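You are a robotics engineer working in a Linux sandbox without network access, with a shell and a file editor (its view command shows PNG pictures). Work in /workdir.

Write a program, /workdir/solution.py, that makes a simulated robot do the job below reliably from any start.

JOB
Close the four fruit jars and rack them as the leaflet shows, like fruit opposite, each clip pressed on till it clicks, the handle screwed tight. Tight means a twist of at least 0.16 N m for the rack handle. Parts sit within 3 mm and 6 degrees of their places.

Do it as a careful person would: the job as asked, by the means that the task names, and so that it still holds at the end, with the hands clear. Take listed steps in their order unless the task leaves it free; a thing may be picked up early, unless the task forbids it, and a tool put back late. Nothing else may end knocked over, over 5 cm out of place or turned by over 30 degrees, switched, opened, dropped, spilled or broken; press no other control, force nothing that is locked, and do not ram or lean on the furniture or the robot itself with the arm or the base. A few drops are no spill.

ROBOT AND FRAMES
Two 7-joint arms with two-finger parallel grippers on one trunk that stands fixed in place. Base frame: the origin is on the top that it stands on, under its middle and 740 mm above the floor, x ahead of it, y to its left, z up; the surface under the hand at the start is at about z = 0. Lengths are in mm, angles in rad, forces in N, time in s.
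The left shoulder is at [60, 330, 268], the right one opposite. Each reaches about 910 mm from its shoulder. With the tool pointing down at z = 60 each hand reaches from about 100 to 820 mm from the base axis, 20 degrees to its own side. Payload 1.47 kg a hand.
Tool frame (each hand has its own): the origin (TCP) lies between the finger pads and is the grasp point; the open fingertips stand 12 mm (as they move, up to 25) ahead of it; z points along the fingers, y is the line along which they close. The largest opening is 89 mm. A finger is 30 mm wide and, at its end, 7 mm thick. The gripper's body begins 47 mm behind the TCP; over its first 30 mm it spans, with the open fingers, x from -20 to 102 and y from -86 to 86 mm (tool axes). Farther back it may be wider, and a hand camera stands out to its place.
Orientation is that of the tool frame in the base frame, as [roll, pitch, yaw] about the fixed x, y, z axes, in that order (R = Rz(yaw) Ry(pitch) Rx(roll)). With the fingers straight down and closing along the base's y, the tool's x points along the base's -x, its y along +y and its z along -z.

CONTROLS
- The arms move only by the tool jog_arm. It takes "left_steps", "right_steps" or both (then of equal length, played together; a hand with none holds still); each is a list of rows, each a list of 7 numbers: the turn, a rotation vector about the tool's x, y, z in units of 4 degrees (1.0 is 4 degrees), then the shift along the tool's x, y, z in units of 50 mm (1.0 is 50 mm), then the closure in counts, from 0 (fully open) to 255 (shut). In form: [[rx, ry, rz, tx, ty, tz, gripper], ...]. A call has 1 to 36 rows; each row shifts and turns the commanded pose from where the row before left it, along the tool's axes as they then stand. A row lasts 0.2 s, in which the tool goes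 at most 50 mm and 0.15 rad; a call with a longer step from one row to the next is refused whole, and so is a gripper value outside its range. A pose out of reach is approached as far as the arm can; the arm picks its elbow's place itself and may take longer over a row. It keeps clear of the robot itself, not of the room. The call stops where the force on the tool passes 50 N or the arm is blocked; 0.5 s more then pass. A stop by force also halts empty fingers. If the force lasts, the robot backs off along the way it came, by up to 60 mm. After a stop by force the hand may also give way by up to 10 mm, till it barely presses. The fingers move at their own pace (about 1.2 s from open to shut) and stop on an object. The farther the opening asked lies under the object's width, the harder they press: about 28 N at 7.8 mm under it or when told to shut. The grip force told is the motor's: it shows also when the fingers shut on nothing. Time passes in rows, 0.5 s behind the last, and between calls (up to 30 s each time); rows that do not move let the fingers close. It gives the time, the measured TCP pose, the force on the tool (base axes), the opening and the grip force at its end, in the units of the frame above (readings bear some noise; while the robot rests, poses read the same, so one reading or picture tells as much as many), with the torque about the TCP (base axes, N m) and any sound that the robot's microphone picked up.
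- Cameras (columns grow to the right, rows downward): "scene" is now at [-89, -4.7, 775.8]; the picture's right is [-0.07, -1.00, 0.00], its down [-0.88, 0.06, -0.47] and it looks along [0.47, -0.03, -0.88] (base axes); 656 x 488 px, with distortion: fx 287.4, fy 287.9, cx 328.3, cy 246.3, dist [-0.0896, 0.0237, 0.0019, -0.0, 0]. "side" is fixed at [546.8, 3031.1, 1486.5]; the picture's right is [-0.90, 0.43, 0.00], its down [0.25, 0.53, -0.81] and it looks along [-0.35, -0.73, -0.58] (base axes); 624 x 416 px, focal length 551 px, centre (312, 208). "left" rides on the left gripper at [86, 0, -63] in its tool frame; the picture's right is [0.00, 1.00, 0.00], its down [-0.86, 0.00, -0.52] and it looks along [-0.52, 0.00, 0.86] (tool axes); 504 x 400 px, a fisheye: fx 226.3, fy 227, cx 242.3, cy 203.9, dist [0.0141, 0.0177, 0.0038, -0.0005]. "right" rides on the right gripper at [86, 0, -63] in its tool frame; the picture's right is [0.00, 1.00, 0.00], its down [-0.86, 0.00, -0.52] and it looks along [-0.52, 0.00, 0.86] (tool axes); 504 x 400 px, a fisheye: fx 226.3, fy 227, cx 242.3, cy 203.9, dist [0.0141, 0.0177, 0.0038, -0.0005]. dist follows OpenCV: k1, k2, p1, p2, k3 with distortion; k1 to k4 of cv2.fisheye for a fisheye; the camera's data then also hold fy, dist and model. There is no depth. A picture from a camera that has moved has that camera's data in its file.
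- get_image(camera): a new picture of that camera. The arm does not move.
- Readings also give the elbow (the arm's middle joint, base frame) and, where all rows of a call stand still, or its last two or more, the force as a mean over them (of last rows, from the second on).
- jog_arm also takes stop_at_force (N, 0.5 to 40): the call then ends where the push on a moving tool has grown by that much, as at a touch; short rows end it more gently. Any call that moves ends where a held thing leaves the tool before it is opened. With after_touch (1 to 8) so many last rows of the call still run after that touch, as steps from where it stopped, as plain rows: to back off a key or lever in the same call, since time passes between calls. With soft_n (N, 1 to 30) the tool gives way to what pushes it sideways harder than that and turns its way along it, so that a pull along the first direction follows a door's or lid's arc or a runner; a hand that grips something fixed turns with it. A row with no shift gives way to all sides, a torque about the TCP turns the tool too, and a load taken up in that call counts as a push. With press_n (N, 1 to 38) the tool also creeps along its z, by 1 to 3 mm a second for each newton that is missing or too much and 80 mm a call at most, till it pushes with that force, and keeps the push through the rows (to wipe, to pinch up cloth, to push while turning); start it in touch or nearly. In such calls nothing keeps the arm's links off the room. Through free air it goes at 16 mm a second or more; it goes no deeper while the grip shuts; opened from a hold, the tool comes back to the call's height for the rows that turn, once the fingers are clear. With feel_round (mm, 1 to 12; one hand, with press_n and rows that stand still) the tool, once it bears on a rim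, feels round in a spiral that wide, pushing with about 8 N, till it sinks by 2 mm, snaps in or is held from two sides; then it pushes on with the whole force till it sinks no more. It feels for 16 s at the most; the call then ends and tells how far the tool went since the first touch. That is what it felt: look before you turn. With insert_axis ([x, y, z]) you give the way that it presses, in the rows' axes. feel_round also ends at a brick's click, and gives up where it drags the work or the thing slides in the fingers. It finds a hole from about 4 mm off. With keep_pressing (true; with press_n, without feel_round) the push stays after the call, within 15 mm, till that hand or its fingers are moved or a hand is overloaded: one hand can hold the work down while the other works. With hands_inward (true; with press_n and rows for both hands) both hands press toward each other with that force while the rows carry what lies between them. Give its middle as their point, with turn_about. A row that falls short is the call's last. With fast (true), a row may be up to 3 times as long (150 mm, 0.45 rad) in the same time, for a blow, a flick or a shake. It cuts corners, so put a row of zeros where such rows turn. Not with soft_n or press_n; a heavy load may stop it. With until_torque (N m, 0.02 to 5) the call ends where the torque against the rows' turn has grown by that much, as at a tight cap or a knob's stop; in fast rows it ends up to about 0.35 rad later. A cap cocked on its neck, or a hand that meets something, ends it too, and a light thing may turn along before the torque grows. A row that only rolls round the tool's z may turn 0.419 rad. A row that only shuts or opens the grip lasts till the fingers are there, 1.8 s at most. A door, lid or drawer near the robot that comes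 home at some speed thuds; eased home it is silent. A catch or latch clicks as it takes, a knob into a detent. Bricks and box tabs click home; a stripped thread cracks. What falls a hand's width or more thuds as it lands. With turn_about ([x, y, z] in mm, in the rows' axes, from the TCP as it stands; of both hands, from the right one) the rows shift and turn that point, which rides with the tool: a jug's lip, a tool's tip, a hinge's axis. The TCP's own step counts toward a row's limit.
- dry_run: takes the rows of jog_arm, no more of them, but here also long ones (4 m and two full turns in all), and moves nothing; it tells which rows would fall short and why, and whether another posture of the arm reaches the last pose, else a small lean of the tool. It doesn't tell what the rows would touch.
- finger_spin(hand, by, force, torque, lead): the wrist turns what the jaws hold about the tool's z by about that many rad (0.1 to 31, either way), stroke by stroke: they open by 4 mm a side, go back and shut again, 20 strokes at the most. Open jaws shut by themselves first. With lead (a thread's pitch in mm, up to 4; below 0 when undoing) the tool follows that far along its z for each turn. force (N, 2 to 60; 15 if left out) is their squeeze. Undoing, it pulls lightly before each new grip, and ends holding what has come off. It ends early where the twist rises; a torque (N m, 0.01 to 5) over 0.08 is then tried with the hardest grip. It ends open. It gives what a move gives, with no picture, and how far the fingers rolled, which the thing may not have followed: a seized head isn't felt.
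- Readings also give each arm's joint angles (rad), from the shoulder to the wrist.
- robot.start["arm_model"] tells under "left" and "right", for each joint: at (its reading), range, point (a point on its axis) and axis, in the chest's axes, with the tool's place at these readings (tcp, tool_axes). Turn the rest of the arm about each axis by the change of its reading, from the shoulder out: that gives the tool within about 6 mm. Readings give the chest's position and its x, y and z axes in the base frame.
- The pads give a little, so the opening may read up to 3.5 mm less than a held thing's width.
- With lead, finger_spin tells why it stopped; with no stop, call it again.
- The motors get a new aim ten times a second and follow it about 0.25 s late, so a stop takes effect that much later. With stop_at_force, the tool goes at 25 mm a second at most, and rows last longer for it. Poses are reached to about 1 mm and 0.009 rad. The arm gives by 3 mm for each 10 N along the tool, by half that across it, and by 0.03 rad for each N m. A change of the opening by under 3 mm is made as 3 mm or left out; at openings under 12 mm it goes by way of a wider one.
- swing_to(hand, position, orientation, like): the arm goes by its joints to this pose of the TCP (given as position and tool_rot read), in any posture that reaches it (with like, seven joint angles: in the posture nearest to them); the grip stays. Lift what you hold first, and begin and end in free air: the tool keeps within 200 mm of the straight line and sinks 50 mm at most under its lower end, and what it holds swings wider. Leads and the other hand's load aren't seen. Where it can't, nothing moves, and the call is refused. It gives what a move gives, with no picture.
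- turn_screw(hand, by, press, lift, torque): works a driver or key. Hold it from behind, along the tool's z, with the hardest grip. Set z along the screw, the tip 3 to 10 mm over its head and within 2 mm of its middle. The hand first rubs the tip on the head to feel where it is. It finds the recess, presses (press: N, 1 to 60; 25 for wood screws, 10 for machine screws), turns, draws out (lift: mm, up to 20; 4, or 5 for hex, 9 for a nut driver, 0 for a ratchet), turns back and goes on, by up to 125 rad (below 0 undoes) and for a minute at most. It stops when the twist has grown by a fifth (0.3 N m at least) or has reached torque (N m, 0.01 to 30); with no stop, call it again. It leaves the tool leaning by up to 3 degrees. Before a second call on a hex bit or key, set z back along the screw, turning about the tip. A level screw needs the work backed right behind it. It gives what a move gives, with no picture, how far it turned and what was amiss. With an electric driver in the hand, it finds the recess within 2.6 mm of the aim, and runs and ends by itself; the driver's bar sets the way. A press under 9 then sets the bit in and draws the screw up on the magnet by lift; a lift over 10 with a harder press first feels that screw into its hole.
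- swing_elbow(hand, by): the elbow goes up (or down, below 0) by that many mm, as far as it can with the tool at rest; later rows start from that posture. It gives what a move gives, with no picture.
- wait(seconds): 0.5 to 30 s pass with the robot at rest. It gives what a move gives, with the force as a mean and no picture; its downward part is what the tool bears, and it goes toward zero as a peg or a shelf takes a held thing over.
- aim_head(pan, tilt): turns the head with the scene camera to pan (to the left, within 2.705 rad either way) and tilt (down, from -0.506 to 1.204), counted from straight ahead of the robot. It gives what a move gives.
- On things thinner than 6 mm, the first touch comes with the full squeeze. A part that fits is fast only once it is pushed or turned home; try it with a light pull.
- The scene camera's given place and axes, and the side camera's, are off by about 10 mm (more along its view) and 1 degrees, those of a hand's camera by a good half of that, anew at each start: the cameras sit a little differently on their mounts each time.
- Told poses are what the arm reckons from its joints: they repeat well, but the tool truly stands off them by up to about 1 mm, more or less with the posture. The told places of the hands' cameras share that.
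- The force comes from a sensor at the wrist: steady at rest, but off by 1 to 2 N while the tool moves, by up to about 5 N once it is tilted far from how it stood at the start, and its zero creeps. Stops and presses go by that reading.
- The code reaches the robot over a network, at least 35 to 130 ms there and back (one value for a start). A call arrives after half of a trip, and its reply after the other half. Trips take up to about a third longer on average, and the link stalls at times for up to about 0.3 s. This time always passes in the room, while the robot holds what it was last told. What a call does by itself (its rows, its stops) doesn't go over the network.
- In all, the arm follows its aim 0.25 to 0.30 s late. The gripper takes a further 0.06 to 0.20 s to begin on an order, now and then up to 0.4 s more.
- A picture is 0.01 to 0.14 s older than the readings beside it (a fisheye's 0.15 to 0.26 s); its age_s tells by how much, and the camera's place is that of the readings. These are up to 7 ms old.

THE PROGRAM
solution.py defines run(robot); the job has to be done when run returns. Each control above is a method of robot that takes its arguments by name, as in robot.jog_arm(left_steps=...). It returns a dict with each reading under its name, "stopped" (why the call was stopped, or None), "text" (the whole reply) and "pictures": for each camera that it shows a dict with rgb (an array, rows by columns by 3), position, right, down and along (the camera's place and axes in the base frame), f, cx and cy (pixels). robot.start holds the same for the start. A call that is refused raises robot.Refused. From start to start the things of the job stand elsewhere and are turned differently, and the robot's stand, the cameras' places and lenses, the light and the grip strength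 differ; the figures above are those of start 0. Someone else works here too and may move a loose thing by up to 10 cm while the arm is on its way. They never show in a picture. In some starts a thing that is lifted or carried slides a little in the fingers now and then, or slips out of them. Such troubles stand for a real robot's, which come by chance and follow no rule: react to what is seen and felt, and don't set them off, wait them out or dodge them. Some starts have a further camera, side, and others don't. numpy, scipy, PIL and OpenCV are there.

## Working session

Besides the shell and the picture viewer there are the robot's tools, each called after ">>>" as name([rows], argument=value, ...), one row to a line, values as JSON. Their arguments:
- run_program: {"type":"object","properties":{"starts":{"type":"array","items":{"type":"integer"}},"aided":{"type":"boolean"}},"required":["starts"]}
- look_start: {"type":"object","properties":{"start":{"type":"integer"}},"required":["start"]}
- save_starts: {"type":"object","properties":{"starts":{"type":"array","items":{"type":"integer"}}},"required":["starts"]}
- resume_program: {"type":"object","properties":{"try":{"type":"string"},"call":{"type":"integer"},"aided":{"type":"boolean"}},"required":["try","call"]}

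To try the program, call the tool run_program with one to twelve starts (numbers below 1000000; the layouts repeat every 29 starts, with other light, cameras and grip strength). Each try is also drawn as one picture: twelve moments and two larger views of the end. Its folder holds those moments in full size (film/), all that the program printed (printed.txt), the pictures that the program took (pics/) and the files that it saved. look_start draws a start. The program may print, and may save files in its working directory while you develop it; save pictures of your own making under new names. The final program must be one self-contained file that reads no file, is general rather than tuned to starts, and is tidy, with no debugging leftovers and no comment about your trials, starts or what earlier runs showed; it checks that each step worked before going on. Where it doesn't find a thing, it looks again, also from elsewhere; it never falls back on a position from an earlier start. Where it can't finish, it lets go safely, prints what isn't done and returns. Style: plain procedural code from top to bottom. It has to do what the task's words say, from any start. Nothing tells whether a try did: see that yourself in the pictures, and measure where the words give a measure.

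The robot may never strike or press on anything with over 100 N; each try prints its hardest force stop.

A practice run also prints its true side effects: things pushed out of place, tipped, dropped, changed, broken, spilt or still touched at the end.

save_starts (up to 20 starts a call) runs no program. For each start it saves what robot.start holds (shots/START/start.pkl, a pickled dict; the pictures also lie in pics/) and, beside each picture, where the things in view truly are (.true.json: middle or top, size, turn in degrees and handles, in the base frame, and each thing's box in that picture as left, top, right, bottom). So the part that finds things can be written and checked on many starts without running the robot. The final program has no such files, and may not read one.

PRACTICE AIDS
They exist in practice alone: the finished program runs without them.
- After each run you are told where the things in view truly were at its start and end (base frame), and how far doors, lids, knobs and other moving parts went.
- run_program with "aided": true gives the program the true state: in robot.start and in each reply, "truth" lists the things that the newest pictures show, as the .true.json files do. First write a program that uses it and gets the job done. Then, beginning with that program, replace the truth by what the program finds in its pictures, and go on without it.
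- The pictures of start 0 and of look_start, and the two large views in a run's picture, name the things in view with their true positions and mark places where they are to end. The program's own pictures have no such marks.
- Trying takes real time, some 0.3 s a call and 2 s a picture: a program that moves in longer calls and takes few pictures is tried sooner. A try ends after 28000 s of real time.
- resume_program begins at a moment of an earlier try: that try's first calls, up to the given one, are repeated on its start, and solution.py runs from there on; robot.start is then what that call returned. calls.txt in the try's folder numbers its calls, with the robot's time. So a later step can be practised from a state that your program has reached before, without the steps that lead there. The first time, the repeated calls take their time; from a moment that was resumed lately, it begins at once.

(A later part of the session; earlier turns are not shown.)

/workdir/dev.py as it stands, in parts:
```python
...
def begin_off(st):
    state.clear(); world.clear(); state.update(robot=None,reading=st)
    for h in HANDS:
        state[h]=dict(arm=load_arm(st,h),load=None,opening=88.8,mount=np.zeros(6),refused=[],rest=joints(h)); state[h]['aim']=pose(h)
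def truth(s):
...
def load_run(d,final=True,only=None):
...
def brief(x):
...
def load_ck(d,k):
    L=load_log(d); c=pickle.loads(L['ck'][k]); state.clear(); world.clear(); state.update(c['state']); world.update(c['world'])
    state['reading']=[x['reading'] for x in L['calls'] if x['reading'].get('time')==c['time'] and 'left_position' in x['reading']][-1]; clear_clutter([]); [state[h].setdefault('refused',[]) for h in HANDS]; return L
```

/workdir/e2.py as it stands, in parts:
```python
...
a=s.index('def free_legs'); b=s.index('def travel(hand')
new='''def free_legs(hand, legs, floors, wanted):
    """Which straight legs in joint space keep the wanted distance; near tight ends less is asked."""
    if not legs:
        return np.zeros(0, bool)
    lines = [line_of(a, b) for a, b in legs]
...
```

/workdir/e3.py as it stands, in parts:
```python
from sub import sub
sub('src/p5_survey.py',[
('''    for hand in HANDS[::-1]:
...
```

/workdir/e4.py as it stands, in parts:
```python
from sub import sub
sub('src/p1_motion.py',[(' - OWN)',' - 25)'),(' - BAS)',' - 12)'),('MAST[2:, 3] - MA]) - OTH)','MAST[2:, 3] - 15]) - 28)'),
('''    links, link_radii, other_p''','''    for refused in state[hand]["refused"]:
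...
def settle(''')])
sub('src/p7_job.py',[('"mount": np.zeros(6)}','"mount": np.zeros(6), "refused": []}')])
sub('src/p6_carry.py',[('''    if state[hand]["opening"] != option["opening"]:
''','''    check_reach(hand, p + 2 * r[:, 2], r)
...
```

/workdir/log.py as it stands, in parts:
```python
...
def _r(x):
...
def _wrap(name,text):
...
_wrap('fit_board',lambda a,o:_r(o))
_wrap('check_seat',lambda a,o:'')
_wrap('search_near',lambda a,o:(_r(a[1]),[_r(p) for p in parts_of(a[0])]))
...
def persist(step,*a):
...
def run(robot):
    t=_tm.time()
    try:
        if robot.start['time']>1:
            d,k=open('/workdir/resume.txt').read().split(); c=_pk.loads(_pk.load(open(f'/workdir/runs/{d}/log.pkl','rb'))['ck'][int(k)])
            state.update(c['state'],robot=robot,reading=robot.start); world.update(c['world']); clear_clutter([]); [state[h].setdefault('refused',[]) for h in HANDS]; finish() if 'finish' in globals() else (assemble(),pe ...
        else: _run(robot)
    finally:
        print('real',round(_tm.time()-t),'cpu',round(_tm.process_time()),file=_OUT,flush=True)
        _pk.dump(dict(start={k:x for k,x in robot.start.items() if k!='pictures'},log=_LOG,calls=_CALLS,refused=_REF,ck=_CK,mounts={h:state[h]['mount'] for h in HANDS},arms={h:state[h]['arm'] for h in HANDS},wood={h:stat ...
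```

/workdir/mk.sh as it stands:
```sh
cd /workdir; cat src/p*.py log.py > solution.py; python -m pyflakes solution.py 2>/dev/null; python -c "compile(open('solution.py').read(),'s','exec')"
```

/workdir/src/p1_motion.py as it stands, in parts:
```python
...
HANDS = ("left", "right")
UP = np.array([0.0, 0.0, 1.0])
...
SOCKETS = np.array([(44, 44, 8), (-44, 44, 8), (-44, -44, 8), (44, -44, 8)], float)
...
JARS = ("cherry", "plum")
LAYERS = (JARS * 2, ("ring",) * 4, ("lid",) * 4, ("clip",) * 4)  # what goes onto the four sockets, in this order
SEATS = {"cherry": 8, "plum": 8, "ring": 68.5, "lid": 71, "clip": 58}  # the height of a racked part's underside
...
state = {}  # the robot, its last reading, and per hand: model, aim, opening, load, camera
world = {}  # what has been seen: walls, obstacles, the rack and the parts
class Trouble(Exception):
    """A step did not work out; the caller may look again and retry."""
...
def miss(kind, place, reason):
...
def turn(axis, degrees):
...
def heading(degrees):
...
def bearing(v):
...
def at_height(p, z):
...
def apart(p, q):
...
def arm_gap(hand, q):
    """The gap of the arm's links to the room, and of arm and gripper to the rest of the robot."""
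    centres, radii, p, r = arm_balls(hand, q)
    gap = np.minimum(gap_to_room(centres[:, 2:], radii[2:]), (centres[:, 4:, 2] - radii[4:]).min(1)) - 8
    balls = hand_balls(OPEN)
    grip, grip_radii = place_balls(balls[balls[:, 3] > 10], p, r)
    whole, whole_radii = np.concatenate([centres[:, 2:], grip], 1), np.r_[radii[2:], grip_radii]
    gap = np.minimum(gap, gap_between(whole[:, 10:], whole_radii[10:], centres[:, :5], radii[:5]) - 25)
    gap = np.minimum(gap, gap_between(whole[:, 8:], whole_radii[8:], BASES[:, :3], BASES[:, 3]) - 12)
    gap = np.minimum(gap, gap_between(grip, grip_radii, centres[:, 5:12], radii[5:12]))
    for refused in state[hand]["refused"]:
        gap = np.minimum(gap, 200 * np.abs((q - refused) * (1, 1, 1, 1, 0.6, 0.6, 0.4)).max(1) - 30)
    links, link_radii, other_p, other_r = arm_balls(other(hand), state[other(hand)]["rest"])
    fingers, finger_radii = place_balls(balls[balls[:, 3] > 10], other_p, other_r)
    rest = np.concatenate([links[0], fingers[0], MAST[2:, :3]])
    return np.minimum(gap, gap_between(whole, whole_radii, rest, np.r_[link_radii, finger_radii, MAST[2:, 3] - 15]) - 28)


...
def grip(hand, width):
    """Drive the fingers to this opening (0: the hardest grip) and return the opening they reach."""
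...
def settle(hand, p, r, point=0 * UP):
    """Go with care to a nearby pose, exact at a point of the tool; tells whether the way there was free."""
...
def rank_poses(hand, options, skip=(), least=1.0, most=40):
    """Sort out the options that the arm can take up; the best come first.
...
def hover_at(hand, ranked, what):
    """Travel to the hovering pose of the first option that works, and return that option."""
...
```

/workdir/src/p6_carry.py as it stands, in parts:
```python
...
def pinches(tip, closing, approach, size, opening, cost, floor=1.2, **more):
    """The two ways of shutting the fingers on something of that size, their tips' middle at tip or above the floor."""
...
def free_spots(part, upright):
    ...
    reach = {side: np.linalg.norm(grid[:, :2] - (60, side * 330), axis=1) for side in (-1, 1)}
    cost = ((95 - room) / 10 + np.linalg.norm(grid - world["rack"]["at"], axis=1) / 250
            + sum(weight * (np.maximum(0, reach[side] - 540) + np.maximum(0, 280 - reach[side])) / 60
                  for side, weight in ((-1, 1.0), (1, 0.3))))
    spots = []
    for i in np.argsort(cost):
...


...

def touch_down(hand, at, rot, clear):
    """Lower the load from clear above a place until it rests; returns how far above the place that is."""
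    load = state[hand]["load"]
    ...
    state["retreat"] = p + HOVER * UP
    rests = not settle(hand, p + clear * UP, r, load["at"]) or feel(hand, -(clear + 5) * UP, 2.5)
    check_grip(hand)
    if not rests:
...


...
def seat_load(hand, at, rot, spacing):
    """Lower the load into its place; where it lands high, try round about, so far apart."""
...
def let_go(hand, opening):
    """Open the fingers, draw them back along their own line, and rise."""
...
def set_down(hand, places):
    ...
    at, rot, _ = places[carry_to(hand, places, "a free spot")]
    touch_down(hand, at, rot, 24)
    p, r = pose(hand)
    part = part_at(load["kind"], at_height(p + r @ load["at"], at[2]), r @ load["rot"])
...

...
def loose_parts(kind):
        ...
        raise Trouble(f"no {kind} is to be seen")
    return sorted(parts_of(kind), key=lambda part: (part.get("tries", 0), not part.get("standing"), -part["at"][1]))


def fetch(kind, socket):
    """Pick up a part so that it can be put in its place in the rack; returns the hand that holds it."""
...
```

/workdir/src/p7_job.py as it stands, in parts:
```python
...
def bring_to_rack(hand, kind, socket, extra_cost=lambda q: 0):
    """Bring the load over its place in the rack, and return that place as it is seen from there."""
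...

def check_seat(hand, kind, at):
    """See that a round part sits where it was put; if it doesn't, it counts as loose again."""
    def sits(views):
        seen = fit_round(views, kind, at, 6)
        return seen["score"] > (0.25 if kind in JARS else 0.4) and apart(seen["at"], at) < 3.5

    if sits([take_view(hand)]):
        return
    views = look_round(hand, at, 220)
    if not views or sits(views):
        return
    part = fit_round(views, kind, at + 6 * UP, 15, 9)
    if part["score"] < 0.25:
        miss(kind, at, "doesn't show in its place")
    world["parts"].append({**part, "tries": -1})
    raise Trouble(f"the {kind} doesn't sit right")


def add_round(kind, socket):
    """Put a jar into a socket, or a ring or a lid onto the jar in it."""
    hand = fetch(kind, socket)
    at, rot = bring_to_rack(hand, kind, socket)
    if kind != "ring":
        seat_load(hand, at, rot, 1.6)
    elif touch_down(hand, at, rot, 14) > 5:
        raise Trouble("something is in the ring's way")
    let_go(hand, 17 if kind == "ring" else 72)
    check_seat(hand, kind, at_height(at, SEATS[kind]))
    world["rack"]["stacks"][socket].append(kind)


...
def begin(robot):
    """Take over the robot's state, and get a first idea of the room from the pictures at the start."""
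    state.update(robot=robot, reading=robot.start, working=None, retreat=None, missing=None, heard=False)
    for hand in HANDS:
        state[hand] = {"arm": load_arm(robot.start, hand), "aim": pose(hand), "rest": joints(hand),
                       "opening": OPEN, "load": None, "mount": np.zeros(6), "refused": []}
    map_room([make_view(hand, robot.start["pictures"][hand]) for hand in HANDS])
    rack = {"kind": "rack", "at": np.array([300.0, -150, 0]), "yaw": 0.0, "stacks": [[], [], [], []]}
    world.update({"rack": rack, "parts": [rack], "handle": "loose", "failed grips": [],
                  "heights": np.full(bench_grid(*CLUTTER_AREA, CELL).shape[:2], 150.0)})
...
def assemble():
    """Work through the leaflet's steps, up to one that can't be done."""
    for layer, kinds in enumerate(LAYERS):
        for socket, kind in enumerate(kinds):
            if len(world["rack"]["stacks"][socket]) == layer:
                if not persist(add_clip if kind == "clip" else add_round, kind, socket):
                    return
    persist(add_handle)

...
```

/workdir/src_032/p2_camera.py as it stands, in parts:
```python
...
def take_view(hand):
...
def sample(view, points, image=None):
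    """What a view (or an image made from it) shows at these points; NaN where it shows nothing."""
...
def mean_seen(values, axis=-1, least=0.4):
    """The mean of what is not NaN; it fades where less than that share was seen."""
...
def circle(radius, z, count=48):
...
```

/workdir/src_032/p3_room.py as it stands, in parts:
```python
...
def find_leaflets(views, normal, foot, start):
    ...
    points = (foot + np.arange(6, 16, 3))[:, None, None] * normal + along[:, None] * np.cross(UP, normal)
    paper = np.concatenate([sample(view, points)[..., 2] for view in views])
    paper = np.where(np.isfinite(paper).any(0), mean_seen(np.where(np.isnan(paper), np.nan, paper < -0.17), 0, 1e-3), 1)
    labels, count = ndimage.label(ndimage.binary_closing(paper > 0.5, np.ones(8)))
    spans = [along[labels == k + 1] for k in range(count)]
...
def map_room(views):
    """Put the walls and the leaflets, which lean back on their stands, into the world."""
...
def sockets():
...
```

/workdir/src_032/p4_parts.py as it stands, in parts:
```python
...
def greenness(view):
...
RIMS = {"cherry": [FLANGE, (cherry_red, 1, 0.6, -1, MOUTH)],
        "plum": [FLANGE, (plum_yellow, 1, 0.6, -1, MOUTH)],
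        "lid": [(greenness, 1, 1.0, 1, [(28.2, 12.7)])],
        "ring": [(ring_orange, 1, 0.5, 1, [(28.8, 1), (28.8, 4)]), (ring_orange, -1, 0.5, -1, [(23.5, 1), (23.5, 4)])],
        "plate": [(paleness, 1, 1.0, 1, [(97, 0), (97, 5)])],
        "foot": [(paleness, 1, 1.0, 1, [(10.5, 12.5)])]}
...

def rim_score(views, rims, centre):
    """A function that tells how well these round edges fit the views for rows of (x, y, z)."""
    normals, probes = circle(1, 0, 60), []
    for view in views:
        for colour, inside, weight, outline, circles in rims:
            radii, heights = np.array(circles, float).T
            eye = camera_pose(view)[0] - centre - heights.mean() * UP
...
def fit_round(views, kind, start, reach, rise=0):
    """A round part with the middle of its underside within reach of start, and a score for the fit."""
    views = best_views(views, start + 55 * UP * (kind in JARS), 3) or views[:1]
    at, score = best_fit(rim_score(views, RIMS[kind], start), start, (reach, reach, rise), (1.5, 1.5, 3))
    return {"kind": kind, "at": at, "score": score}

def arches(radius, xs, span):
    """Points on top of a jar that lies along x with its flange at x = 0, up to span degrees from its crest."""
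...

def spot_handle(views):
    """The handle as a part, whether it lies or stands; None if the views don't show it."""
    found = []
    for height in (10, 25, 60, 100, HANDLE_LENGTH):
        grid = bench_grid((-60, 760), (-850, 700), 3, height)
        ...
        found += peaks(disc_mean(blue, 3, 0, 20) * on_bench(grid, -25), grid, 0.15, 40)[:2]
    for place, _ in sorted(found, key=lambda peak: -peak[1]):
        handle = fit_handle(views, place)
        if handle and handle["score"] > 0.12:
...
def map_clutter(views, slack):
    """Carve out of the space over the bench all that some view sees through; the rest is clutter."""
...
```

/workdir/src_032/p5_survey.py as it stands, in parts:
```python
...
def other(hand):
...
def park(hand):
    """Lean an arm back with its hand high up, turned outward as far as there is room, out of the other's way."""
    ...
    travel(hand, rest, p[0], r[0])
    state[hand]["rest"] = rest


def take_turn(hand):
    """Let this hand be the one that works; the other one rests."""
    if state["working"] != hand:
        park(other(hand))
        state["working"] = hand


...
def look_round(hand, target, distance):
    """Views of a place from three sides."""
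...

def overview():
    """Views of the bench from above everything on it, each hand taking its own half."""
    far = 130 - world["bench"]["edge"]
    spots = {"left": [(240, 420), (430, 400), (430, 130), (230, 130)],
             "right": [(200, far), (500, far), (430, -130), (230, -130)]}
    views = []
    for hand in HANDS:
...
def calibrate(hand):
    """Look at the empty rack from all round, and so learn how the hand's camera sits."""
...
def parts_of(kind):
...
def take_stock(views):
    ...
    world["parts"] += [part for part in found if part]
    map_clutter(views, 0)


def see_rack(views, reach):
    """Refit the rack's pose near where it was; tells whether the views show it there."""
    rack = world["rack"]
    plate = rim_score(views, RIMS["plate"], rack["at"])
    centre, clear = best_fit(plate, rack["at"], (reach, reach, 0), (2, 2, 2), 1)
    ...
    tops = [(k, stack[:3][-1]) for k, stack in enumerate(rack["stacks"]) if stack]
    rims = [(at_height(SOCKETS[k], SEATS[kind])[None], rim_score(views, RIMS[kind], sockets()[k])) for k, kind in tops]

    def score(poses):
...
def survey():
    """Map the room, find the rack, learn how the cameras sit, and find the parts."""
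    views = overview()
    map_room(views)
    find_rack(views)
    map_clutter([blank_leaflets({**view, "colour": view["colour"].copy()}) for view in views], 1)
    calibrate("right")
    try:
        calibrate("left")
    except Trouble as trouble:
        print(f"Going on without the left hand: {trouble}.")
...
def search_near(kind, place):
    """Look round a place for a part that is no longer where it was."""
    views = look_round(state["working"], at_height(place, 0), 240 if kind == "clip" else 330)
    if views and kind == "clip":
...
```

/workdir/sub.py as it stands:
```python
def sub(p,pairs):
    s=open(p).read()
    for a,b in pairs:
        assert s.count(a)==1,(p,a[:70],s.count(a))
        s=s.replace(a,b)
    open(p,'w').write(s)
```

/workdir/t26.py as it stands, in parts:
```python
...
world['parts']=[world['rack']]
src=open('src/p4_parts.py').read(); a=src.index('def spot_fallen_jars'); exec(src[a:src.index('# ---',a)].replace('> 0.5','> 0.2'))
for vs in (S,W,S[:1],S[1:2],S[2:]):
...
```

```bash
cd /workdir && cat > e5.py <<'E'
from sub import sub
sub('src/p1_motion.py',[("MAST[2:, 3] - 15]","MAST[2:, 3] - 30]")])
sub('src/p3_room.py',[
("""    paper = np.concatenate([sample(view, points)[..., 2] for view in views])
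    paper = np.where(np.isfinite(paper).any(0), mean_seen(np.where(np.isnan(paper), np.nan, paper < -0.17), 0, 1e-3), 1)
""","""    _, red, yellow = np.concatenate([sample(view, points) for view in views]).transpose(2, 0, 1)
    paper = np.where(np.isnan(yellow), np.nan, yellow < np.minimum(red + 0.06, -0.17))
    paper = np.where(np.isfinite(paper).any(0), mean_seen(paper, 0, 1e-3), 1)
""")])
sub('src/p4_parts.py',[
("""        "ring": [(ring_orange, 1, 0.5""","""        "lid on ring": [(greenness, 1, 0.55, 1, [(28.2, 12.7)]), (greenness, 1, 0.45, -1, [(24.5, -0.7), (24.5, 2.2)])],
        "ring": [(ring_orange, 1, 0.5"""),
('''def rim_score(views, rims, centre):
    """A function that tells how well these round edges fit the views for rows of (x, y, z)."""
    normals, probes = circle(1, 0, 60), []
    for view in views:
        for colour, inside, weight, outline, circles in rims:
''','''def rim_score(views, kind, centre):
    """A function that tells how well a part's round edges fit the views for rows of (x, y, z)."""
    normals, probes = circle(1, 0, 60), []
    for view in views:
        for colour, inside, weight, outline, circles in RIMS["lid on ring" if kind == "lid" and centre[2] > 60 else kind]:
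'''),
("rim_score(views, RIMS[kind], start)","rim_score(views, kind, start)"),
('''def arches(''','''def lies_on_jar(views, kind, at):
    """Whether the views show a ring or a lid on the jar whose seat is at."""
    if kind == "ring":
        return fit_round(views, kind, at, 6)["score"] > 0.4
    middle = at + np.concatenate([circle(radius, 6, 12) for radius in (4, 9, 13)])
    green = np.concatenate([sample(view, middle, greenness(view)) for view in views])
    return (green > 0.7).sum() > 0.4 * np.isfinite(green).sum()


def arches('''),
('''def spot_handle(views):
    """The handle as a part, whether it lies or stands; None if the views don't show it."""
    found = []
''','''def spot_blue(views):
    """Points at which the handle's bar may be, the likeliest first."""
    found = []
'''),
('''    for place, _ in sorted(found, key=lambda peak: -peak[1]):
        handle''','''    return [place for place, _ in sorted(found, key=lambda peak: -peak[1])]


def spot_handle(views):
    """The handle as a part, whether it lies or stands; None if the views don't show it."""
    for place in spot_blue(views):
        handle'''),
])
sub('src/p5_survey.py',[
('''    state[hand]["rest"] = rest
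''','''    state[hand].update(rest=rest, parked=True)
'''),
('''    if state["working"] != hand:
        park(other(hand))
        state["working"] = hand
''','''    if not state[other(hand)]["parked"]:
        park(other(hand))
    state["working"], state[hand]["parked"] = hand, False


def hand_near(place):
    """The hand to look at a place with: the working one, unless the other is much nearer."""
    hand = state["working"]
    far = {side: apart(place, state[side]["arm"]["points"][0]) for side in HANDS}
    return other(hand) if far[hand] > max(600, far[other(hand)]) and state[other(hand)]["mount"].any() else hand
'''),
('''def overview():
    """Views of the bench from above everything on it, each hand taking its own half."""
    far = 130 - world["bench"]["edge"]
    spots = {"left": [(240, 420), (430, 400), (430, 130), (230, 130)],
             "right": [(200, far), (500, far), (430, -130), (230, -130)]}
''','''def overview(thorough=False):
    """Views of the bench from above everything on it, each hand taking its own half."""
    far = 130 - world["bench"]["edge"]
    spots = {"left": [(240, 420), (430, 400), (430, 130), (230, 130)],
             "right": [(200, far), (500, far), (430, -130), (230, -130)]}
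    if thorough:
        spots["left"] += [(100, 160), (520, 250)]
        spots["right"] += [(100, -160), (60, far), (350, -330), (600, far)]
'''),
('''    map_clutter(views, 0)
''','''    map_clutter(views, 0)
    for place in spot_blue(views)[:2]:
        if not parts_of("handle"):
            search_near("handle", place)
'''),
('rim_score(views, RIMS["plate"], rack["at"])','rim_score(views, "plate", rack["at"])'),
('''    rims = [(at_height(SOCKETS[k], SEATS[kind])[None], rim_score(views, RIMS[kind], sockets()[k])) for k, kind in tops]
''','''    rims = [(at_height(SOCKETS[k], SEATS[kind])[None], rim_score(views, kind, at_height(sockets()[k], SEATS[kind])))
            for k, kind in tops]
'''),
('''    calibrate("right")
    try:
''','''    calibrate("right")
    take_turn("left")
    try:
'''),
("        views = overview()\n        if not see_rack","        views = overview(thorough)\n        if not see_rack"),
('look_round(state["working"], at_height(place, 0), 240','look_round(hand_near(place), at_height(place, 0), 240'),
])
sub('src/p6_carry.py',[
('''    cost = ((95 - room) / 10 + np.linalg.norm(grid - world["rack"]["at"], axis=1) / 250
''','''    cost = ((95 - room) / 10 + np.linalg.norm(grid - world["rack"]["at"], axis=1) / 250
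            + np.maximum(0, 250 - np.linalg.norm(grid, axis=1)) / 25
            + 3 * (not upright) * (np.linalg.norm(grid - part["at"], axis=1) < 80)
'''),
('''def touch_down(hand, at, rot, clear):
''','''def touch_down(hand, at, rot, clear, depth=5):
'''),
("-(clear + 5) * UP, 2.5)","-(clear + depth) * UP, 2.5)"),
("    touch_down(hand, at, rot, 24)\n","    touch_down(hand, at, rot, 24, 22)\n"),
])
sub('src/p7_job.py',[
('''def check_seat(hand, kind, at):
    """See that a round part sits where it was put; if it doesn't, it counts as loose again."""
    def sits(views):
        seen = fit_round(views, kind, at, 6)
        return seen["score"] > (0.25 if kind in JARS else 0.4) and apart(seen["at"], at) < 3.5

    if sits([take_view(hand)]):
        return
    views = look_round(hand, at, 220)
    if not views or sits(views):
        return
    part = fit_round(views, kind, at + 6 * UP, 15, 9)
    if part["score"] < 0.25:
        miss(kind, at, "doesn't show in its place")
    world["parts"].append({**part, "tries": -1})
    raise Trouble(f"the {kind} doesn't sit right")


def add_round(kind, socket):
    """Put a jar into a socket, or a ring or a lid onto the jar in it."""
    hand = fetch(kind, socket)
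    at, rot = bring_to_rack(hand, kind, socket)
    if kind != "ring":
        seat_load(hand, at, rot, 1.6)
    elif touch_down(hand, at, rot, 14) > 5:
        raise Trouble("something is in the ring's way")
    let_go(hand, 17 if kind == "ring" else 72)
    check_seat(hand, kind, at_height(at, SEATS[kind]))
    world["rack"]["stacks"][socket].append(kind)
''','''def add_jar(kind, socket):
    """Put a jar into a socket; if it doesn't show there afterwards, it counts as loose again."""
    def sits(views):
        seen = fit_round(views, kind, at, 6)
        return not views or (seen["score"] > 0.25 and apart(seen["at"], at) < 3.5)

    hand = fetch(kind, socket)
    at, rot = bring_to_rack(hand, kind, socket)
    seat_load(hand, at, rot, 1.6)
    let_go(hand, 72)
    if not sits([take_view(hand)]) and not sits(look_round(hand, at, 220)):
        miss(kind, at, "doesn't sit right")
    world["rack"]["stacks"][socket].append(kind)


def centre_on_jar(hand, at):
    """Push what lies on a jar to its middle, by shutting the fingers on the flange one way, then across."""
    take_turn(hand)
    grip(hand, 80)
    yaws = range(0, 180, 15)
    for _ in range(2):
        options = [option for yaw in yaws for tilt in (0, -15, 15, -30, 30)
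                   for option in pinches(at_height(at, 63), heading(yaw), turn(heading(yaw), tilt) @ -UP, 56.8, 80,
                                         abs(tilt) / 15)]
        option = hover_at(hand, rank_poses(hand, options), "the jar")
        state["retreat"] = option["p"] + option["back"]
        if settle(hand, option["p"], option["r"]):
            grip(hand, 56)
        let_go(hand, 80)
        yaws = bearing(option["r"][:, 1]) + np.arange(60, 121, 15)
    return [take_view(hand)]


def add_top(kind, socket):
    """Put a ring or a lid onto the jar in a socket, unless an earlier attempt has left one there."""
    stack, at = world["rack"]["stacks"][socket], at_height(sockets()[socket], SEATS[kind])
    if world["attempted"] != (kind, socket) or not lies_on_jar(centre_on_jar(hand_near(at), at), kind, at):
        world["attempted"] = None
        hand = fetch(kind, socket)
        world["attempted"] = (kind, socket)
        at, rot = bring_to_rack(hand, kind, socket)
        if kind == "lid":
            seat_load(hand, at, rot, 1.6)
        elif touch_down(hand, at, rot, 14) > 5:
            raise Trouble("something is in the ring's way")
        let_go(hand, 17 if kind == "ring" else 72)
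        views, at = [take_view(hand)], at_height(at, SEATS[kind])
        if not lies_on_jar(views, kind, at) or (kind == "ring" and apart(fit_round(views, kind, at, 6)["at"], at) > 2.5):
            raise Trouble(f"the {kind} doesn't sit right")
    stack.append(kind)
'''),
('working=None, retreat','working="right", retreat'),
('"mount": np.zeros(6), "refused": []}','"mount": np.zeros(6), "refused": [], "parked": False}'),
('"handle": "loose", "failed grips": [],','"handle": "loose", "failed grips": [], "attempted": None,'),
('''    for layer, kinds in enumerate(LAYERS):
        for socket, kind in enumerate(kinds):
            if len(world["rack"]["stacks"][socket]) == layer:
                if not persist(add_clip if kind == "clip" else add_round, kind, socket):
                    return
''','''    for layer, step in enumerate((add_jar, add_top, add_top, add_clip)):
        for socket, kind in enumerate(LAYERS[layer]):
            if len(world["rack"]["stacks"][socket]) == layer and not persist(step, kind, socket):
                return
'''),
])
sub('log.py',[("_wrap('check_seat',lambda a,o:'')","_wrap('lies_on_jar',lambda a,o:(a[1],o,_r(fit_round(a[0],a[1],a[2],6)['at']-a[2])))\n_wrap('centre_on_jar',lambda a,o:'')")])
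sub('dev.py',[("[state[h].setdefault('refused',[]) for h in HANDS]; return L","[(state[h].setdefault('refused',[]),state[h].setdefault('parked',h!=state['working'])) for h in HANDS]; world.setdefault('attempted',None); return L"),("refused=[],rest","refused=[],parked=True,rest")])
sub('log.py',[("[state[h].setdefault('refused',[]) for h in HANDS]; finish","[(state[h].setdefault('refused',[]),state[h].setdefault('parked',h!=state['working'])) for h in HANDS]; world.setdefault('attempted',None); finish")])
E
python3 e5.py && grep -n "RIMS\[" src/*.py | cut -c1-140; cat > t45.py <<'E'
exec(open('dev.py').read())
for d in sorted(glob.glob('runs/03[12]_start*')):
    d=d[5:]
    try: V=load_run(d,only=lambda n,e:2<=n<10)
    except Exception as e: print(d,e); continue
    old=world['bench']['leaflets']; map_room(V); print(d,brief(old),brief(world['bench']['leaflets']))
E
python3 t45.py
```

```text
src/p4_parts.py:63:        for colour, inside, weight, outline, circles in RIMS["lid on ring" if kind == "lid" and centre[2] > 60 else kind]
031_start0 [[-308.0 123.0] [212.0 638.0]] [[-308.0 123.0] [212.0 638.0]]
031_start1 [[-256.0 175.0] [269.0 700.0]] [[-256.0 175.0] [269.0 700.0]]
031_start2 [[-506.0 -75.0] [24.0 450.0]] [[-506.0 -75.0] [24.0 450.0]]
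031_start3 [[-504.0 -83.0] [16.0 447.0]] [[-504.0 -83.0] [16.0 447.0]]
031_start4 [[-407.0 19.0] [118.0 554.0]] [[-407.0 19.0] [118.0 554.0]]
031_start6 [[-255.0 171.0] [275.0 706.0]] [[-255.0 171.0] [275.0 706.0]]Traceback (most recent call last):
  File "/workdir/t45.py", line 6, in <module>
    old=world['bench']['leaflets']; map_room(V); print(d,brief(old),brief(world['bench']['leaflets']))
                                    ~~~~~~~~^^^
  File "/workdir/src/p3_room.py", line 36, in map_room
    side, edge, clear = find_edge(views, -90, (400, 950), (0, 700))
                        ~~~~~~~~~^^^^^^^^^^^^^^^^^^^^^^^^^^^^^^^^^^
  File "/workdir/src/p3_room.py", line 16, in find_edge
    steps = np.concatenate(steps, 1)
ValueError: need at least one array to concatenate
```

```bash
cd /workdir && sed -i 's/    old=world/    if len(V)<4: continue\n    old=world/; s/03\[12\]_start/032_start/' t45.py && python3 t45.py; sh mk.sh; timeout 200 python3 t27.py 1 7 | cut -c1-330
```

```text
032_start10 [[-509.0 -83.0] [16.0 442.0]] [[-509.0 -83.0] [16.0 442.0]]
032_start13 [[-254.0 172.0] [276.0 707.0]] [[-254.0 172.0] [276.0 707.0]]
032_start15 [[-314.0 562.0]] [[-314.0 562.0]]
032_start17 [[-255.0 176.0] [275.0 716.0]] [[-255.0 176.0] [275.0 716.0]]
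032_start2 [[-506.0 -75.0] [19.0 455.0]] [[-506.0 -75.0] [19.0 455.0]]
032_start28 [[-258.0 173.0] [272.0 703.0]] [[-258.0 173.0] [272.0 703.0]]
032_start3 [[-506.0 -80.0] [19.0 450.0]] [[-506.0 -80.0] [19.0 450.0]]
032_start4 [[-407.0 19.0] [118.0 549.0]] [[-407.0 19.0] [118.0 549.0]]
032_start6 [[-255.0 171.0] [270.0 706.0]] [[-255.0 171.0] [270.0 706.0]]
032_start7 [[-239.0 242.0] [291.0 727.0]] [[-239.0 182.0] [291.0 727.0]]
032_start9 [[-410.0 21.0] [120.0 551.0]] [[-410.0 21.0] [120.0 551.0]]
1 [361.0 -37.0] |r0=r0 r0=r0 r0=r0 r0=r0 |r0=r0 l0=l0 l0=l0 l0=l0 |l30=l30 l0=l0 l0=l0 l0=l0 |l0>l0l30>l60l0=l0 r30>r60r0=r0 r0>r0r30>r60r0=r0 r0=r0 |r0=r0  18s
7 [185.0 -46.0] |r0=r0 r0=r0 r15=r15 r0=r0 |r0=r0 r0=r0 l0=l0 l0=l0 |l0=l0 l15=l15 l0=l0 l0=l0 |r0>r0r30>r60r0=r0 r30>r30r22>r68r0=r0 r15>r15r30>r60l0=l0 l0=l0 |l0=l0  16s
```

```bash
cd /workdir && python3 - <<'E'
from sub import sub
sub('src/p6_carry.py',[('''    return sorted(parts_of(kind), key=lambda part: (part.get("tries", 0), not part.get("standing"), -part["at"][1]))
''','''    return sorted(parts_of(kind), key=lambda part: (apart(part["at"], world["rack"]["at"]) > 100, part.get("tries", 0),
                                                    not part.get("standing"), -part["at"][1]))
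''')])
E
sh mk.sh; python3 -c "import ast;ast.parse(open('solution.py').read())"; cat > sm.sh <<'E'
#!/bin/sh
# summary of a batch: sh sm.sh 036
for d in runs/$1_*; do echo "## ${d#runs/} $(grep -E '^== ' $d/trace.txt | tail -1 | cut -d' ' -f3)s $(grep '^real' $d/trace.txt) $(grep -h 'Not done' $d/printed.txt | head -1)"; grep -E 'RETRY|^   [!~]|Error' $d/trace.txt | grep -v ' snap' | sed 's/traced\///; s/; the commanded.*//' | cut -c1-${2:-130} | awk '{k=$0; sub(/^[0-9]+/,"",k); if(k!=p) print; p=k}' | head -${3:-8}; done
E
```

```text
(no output)
```

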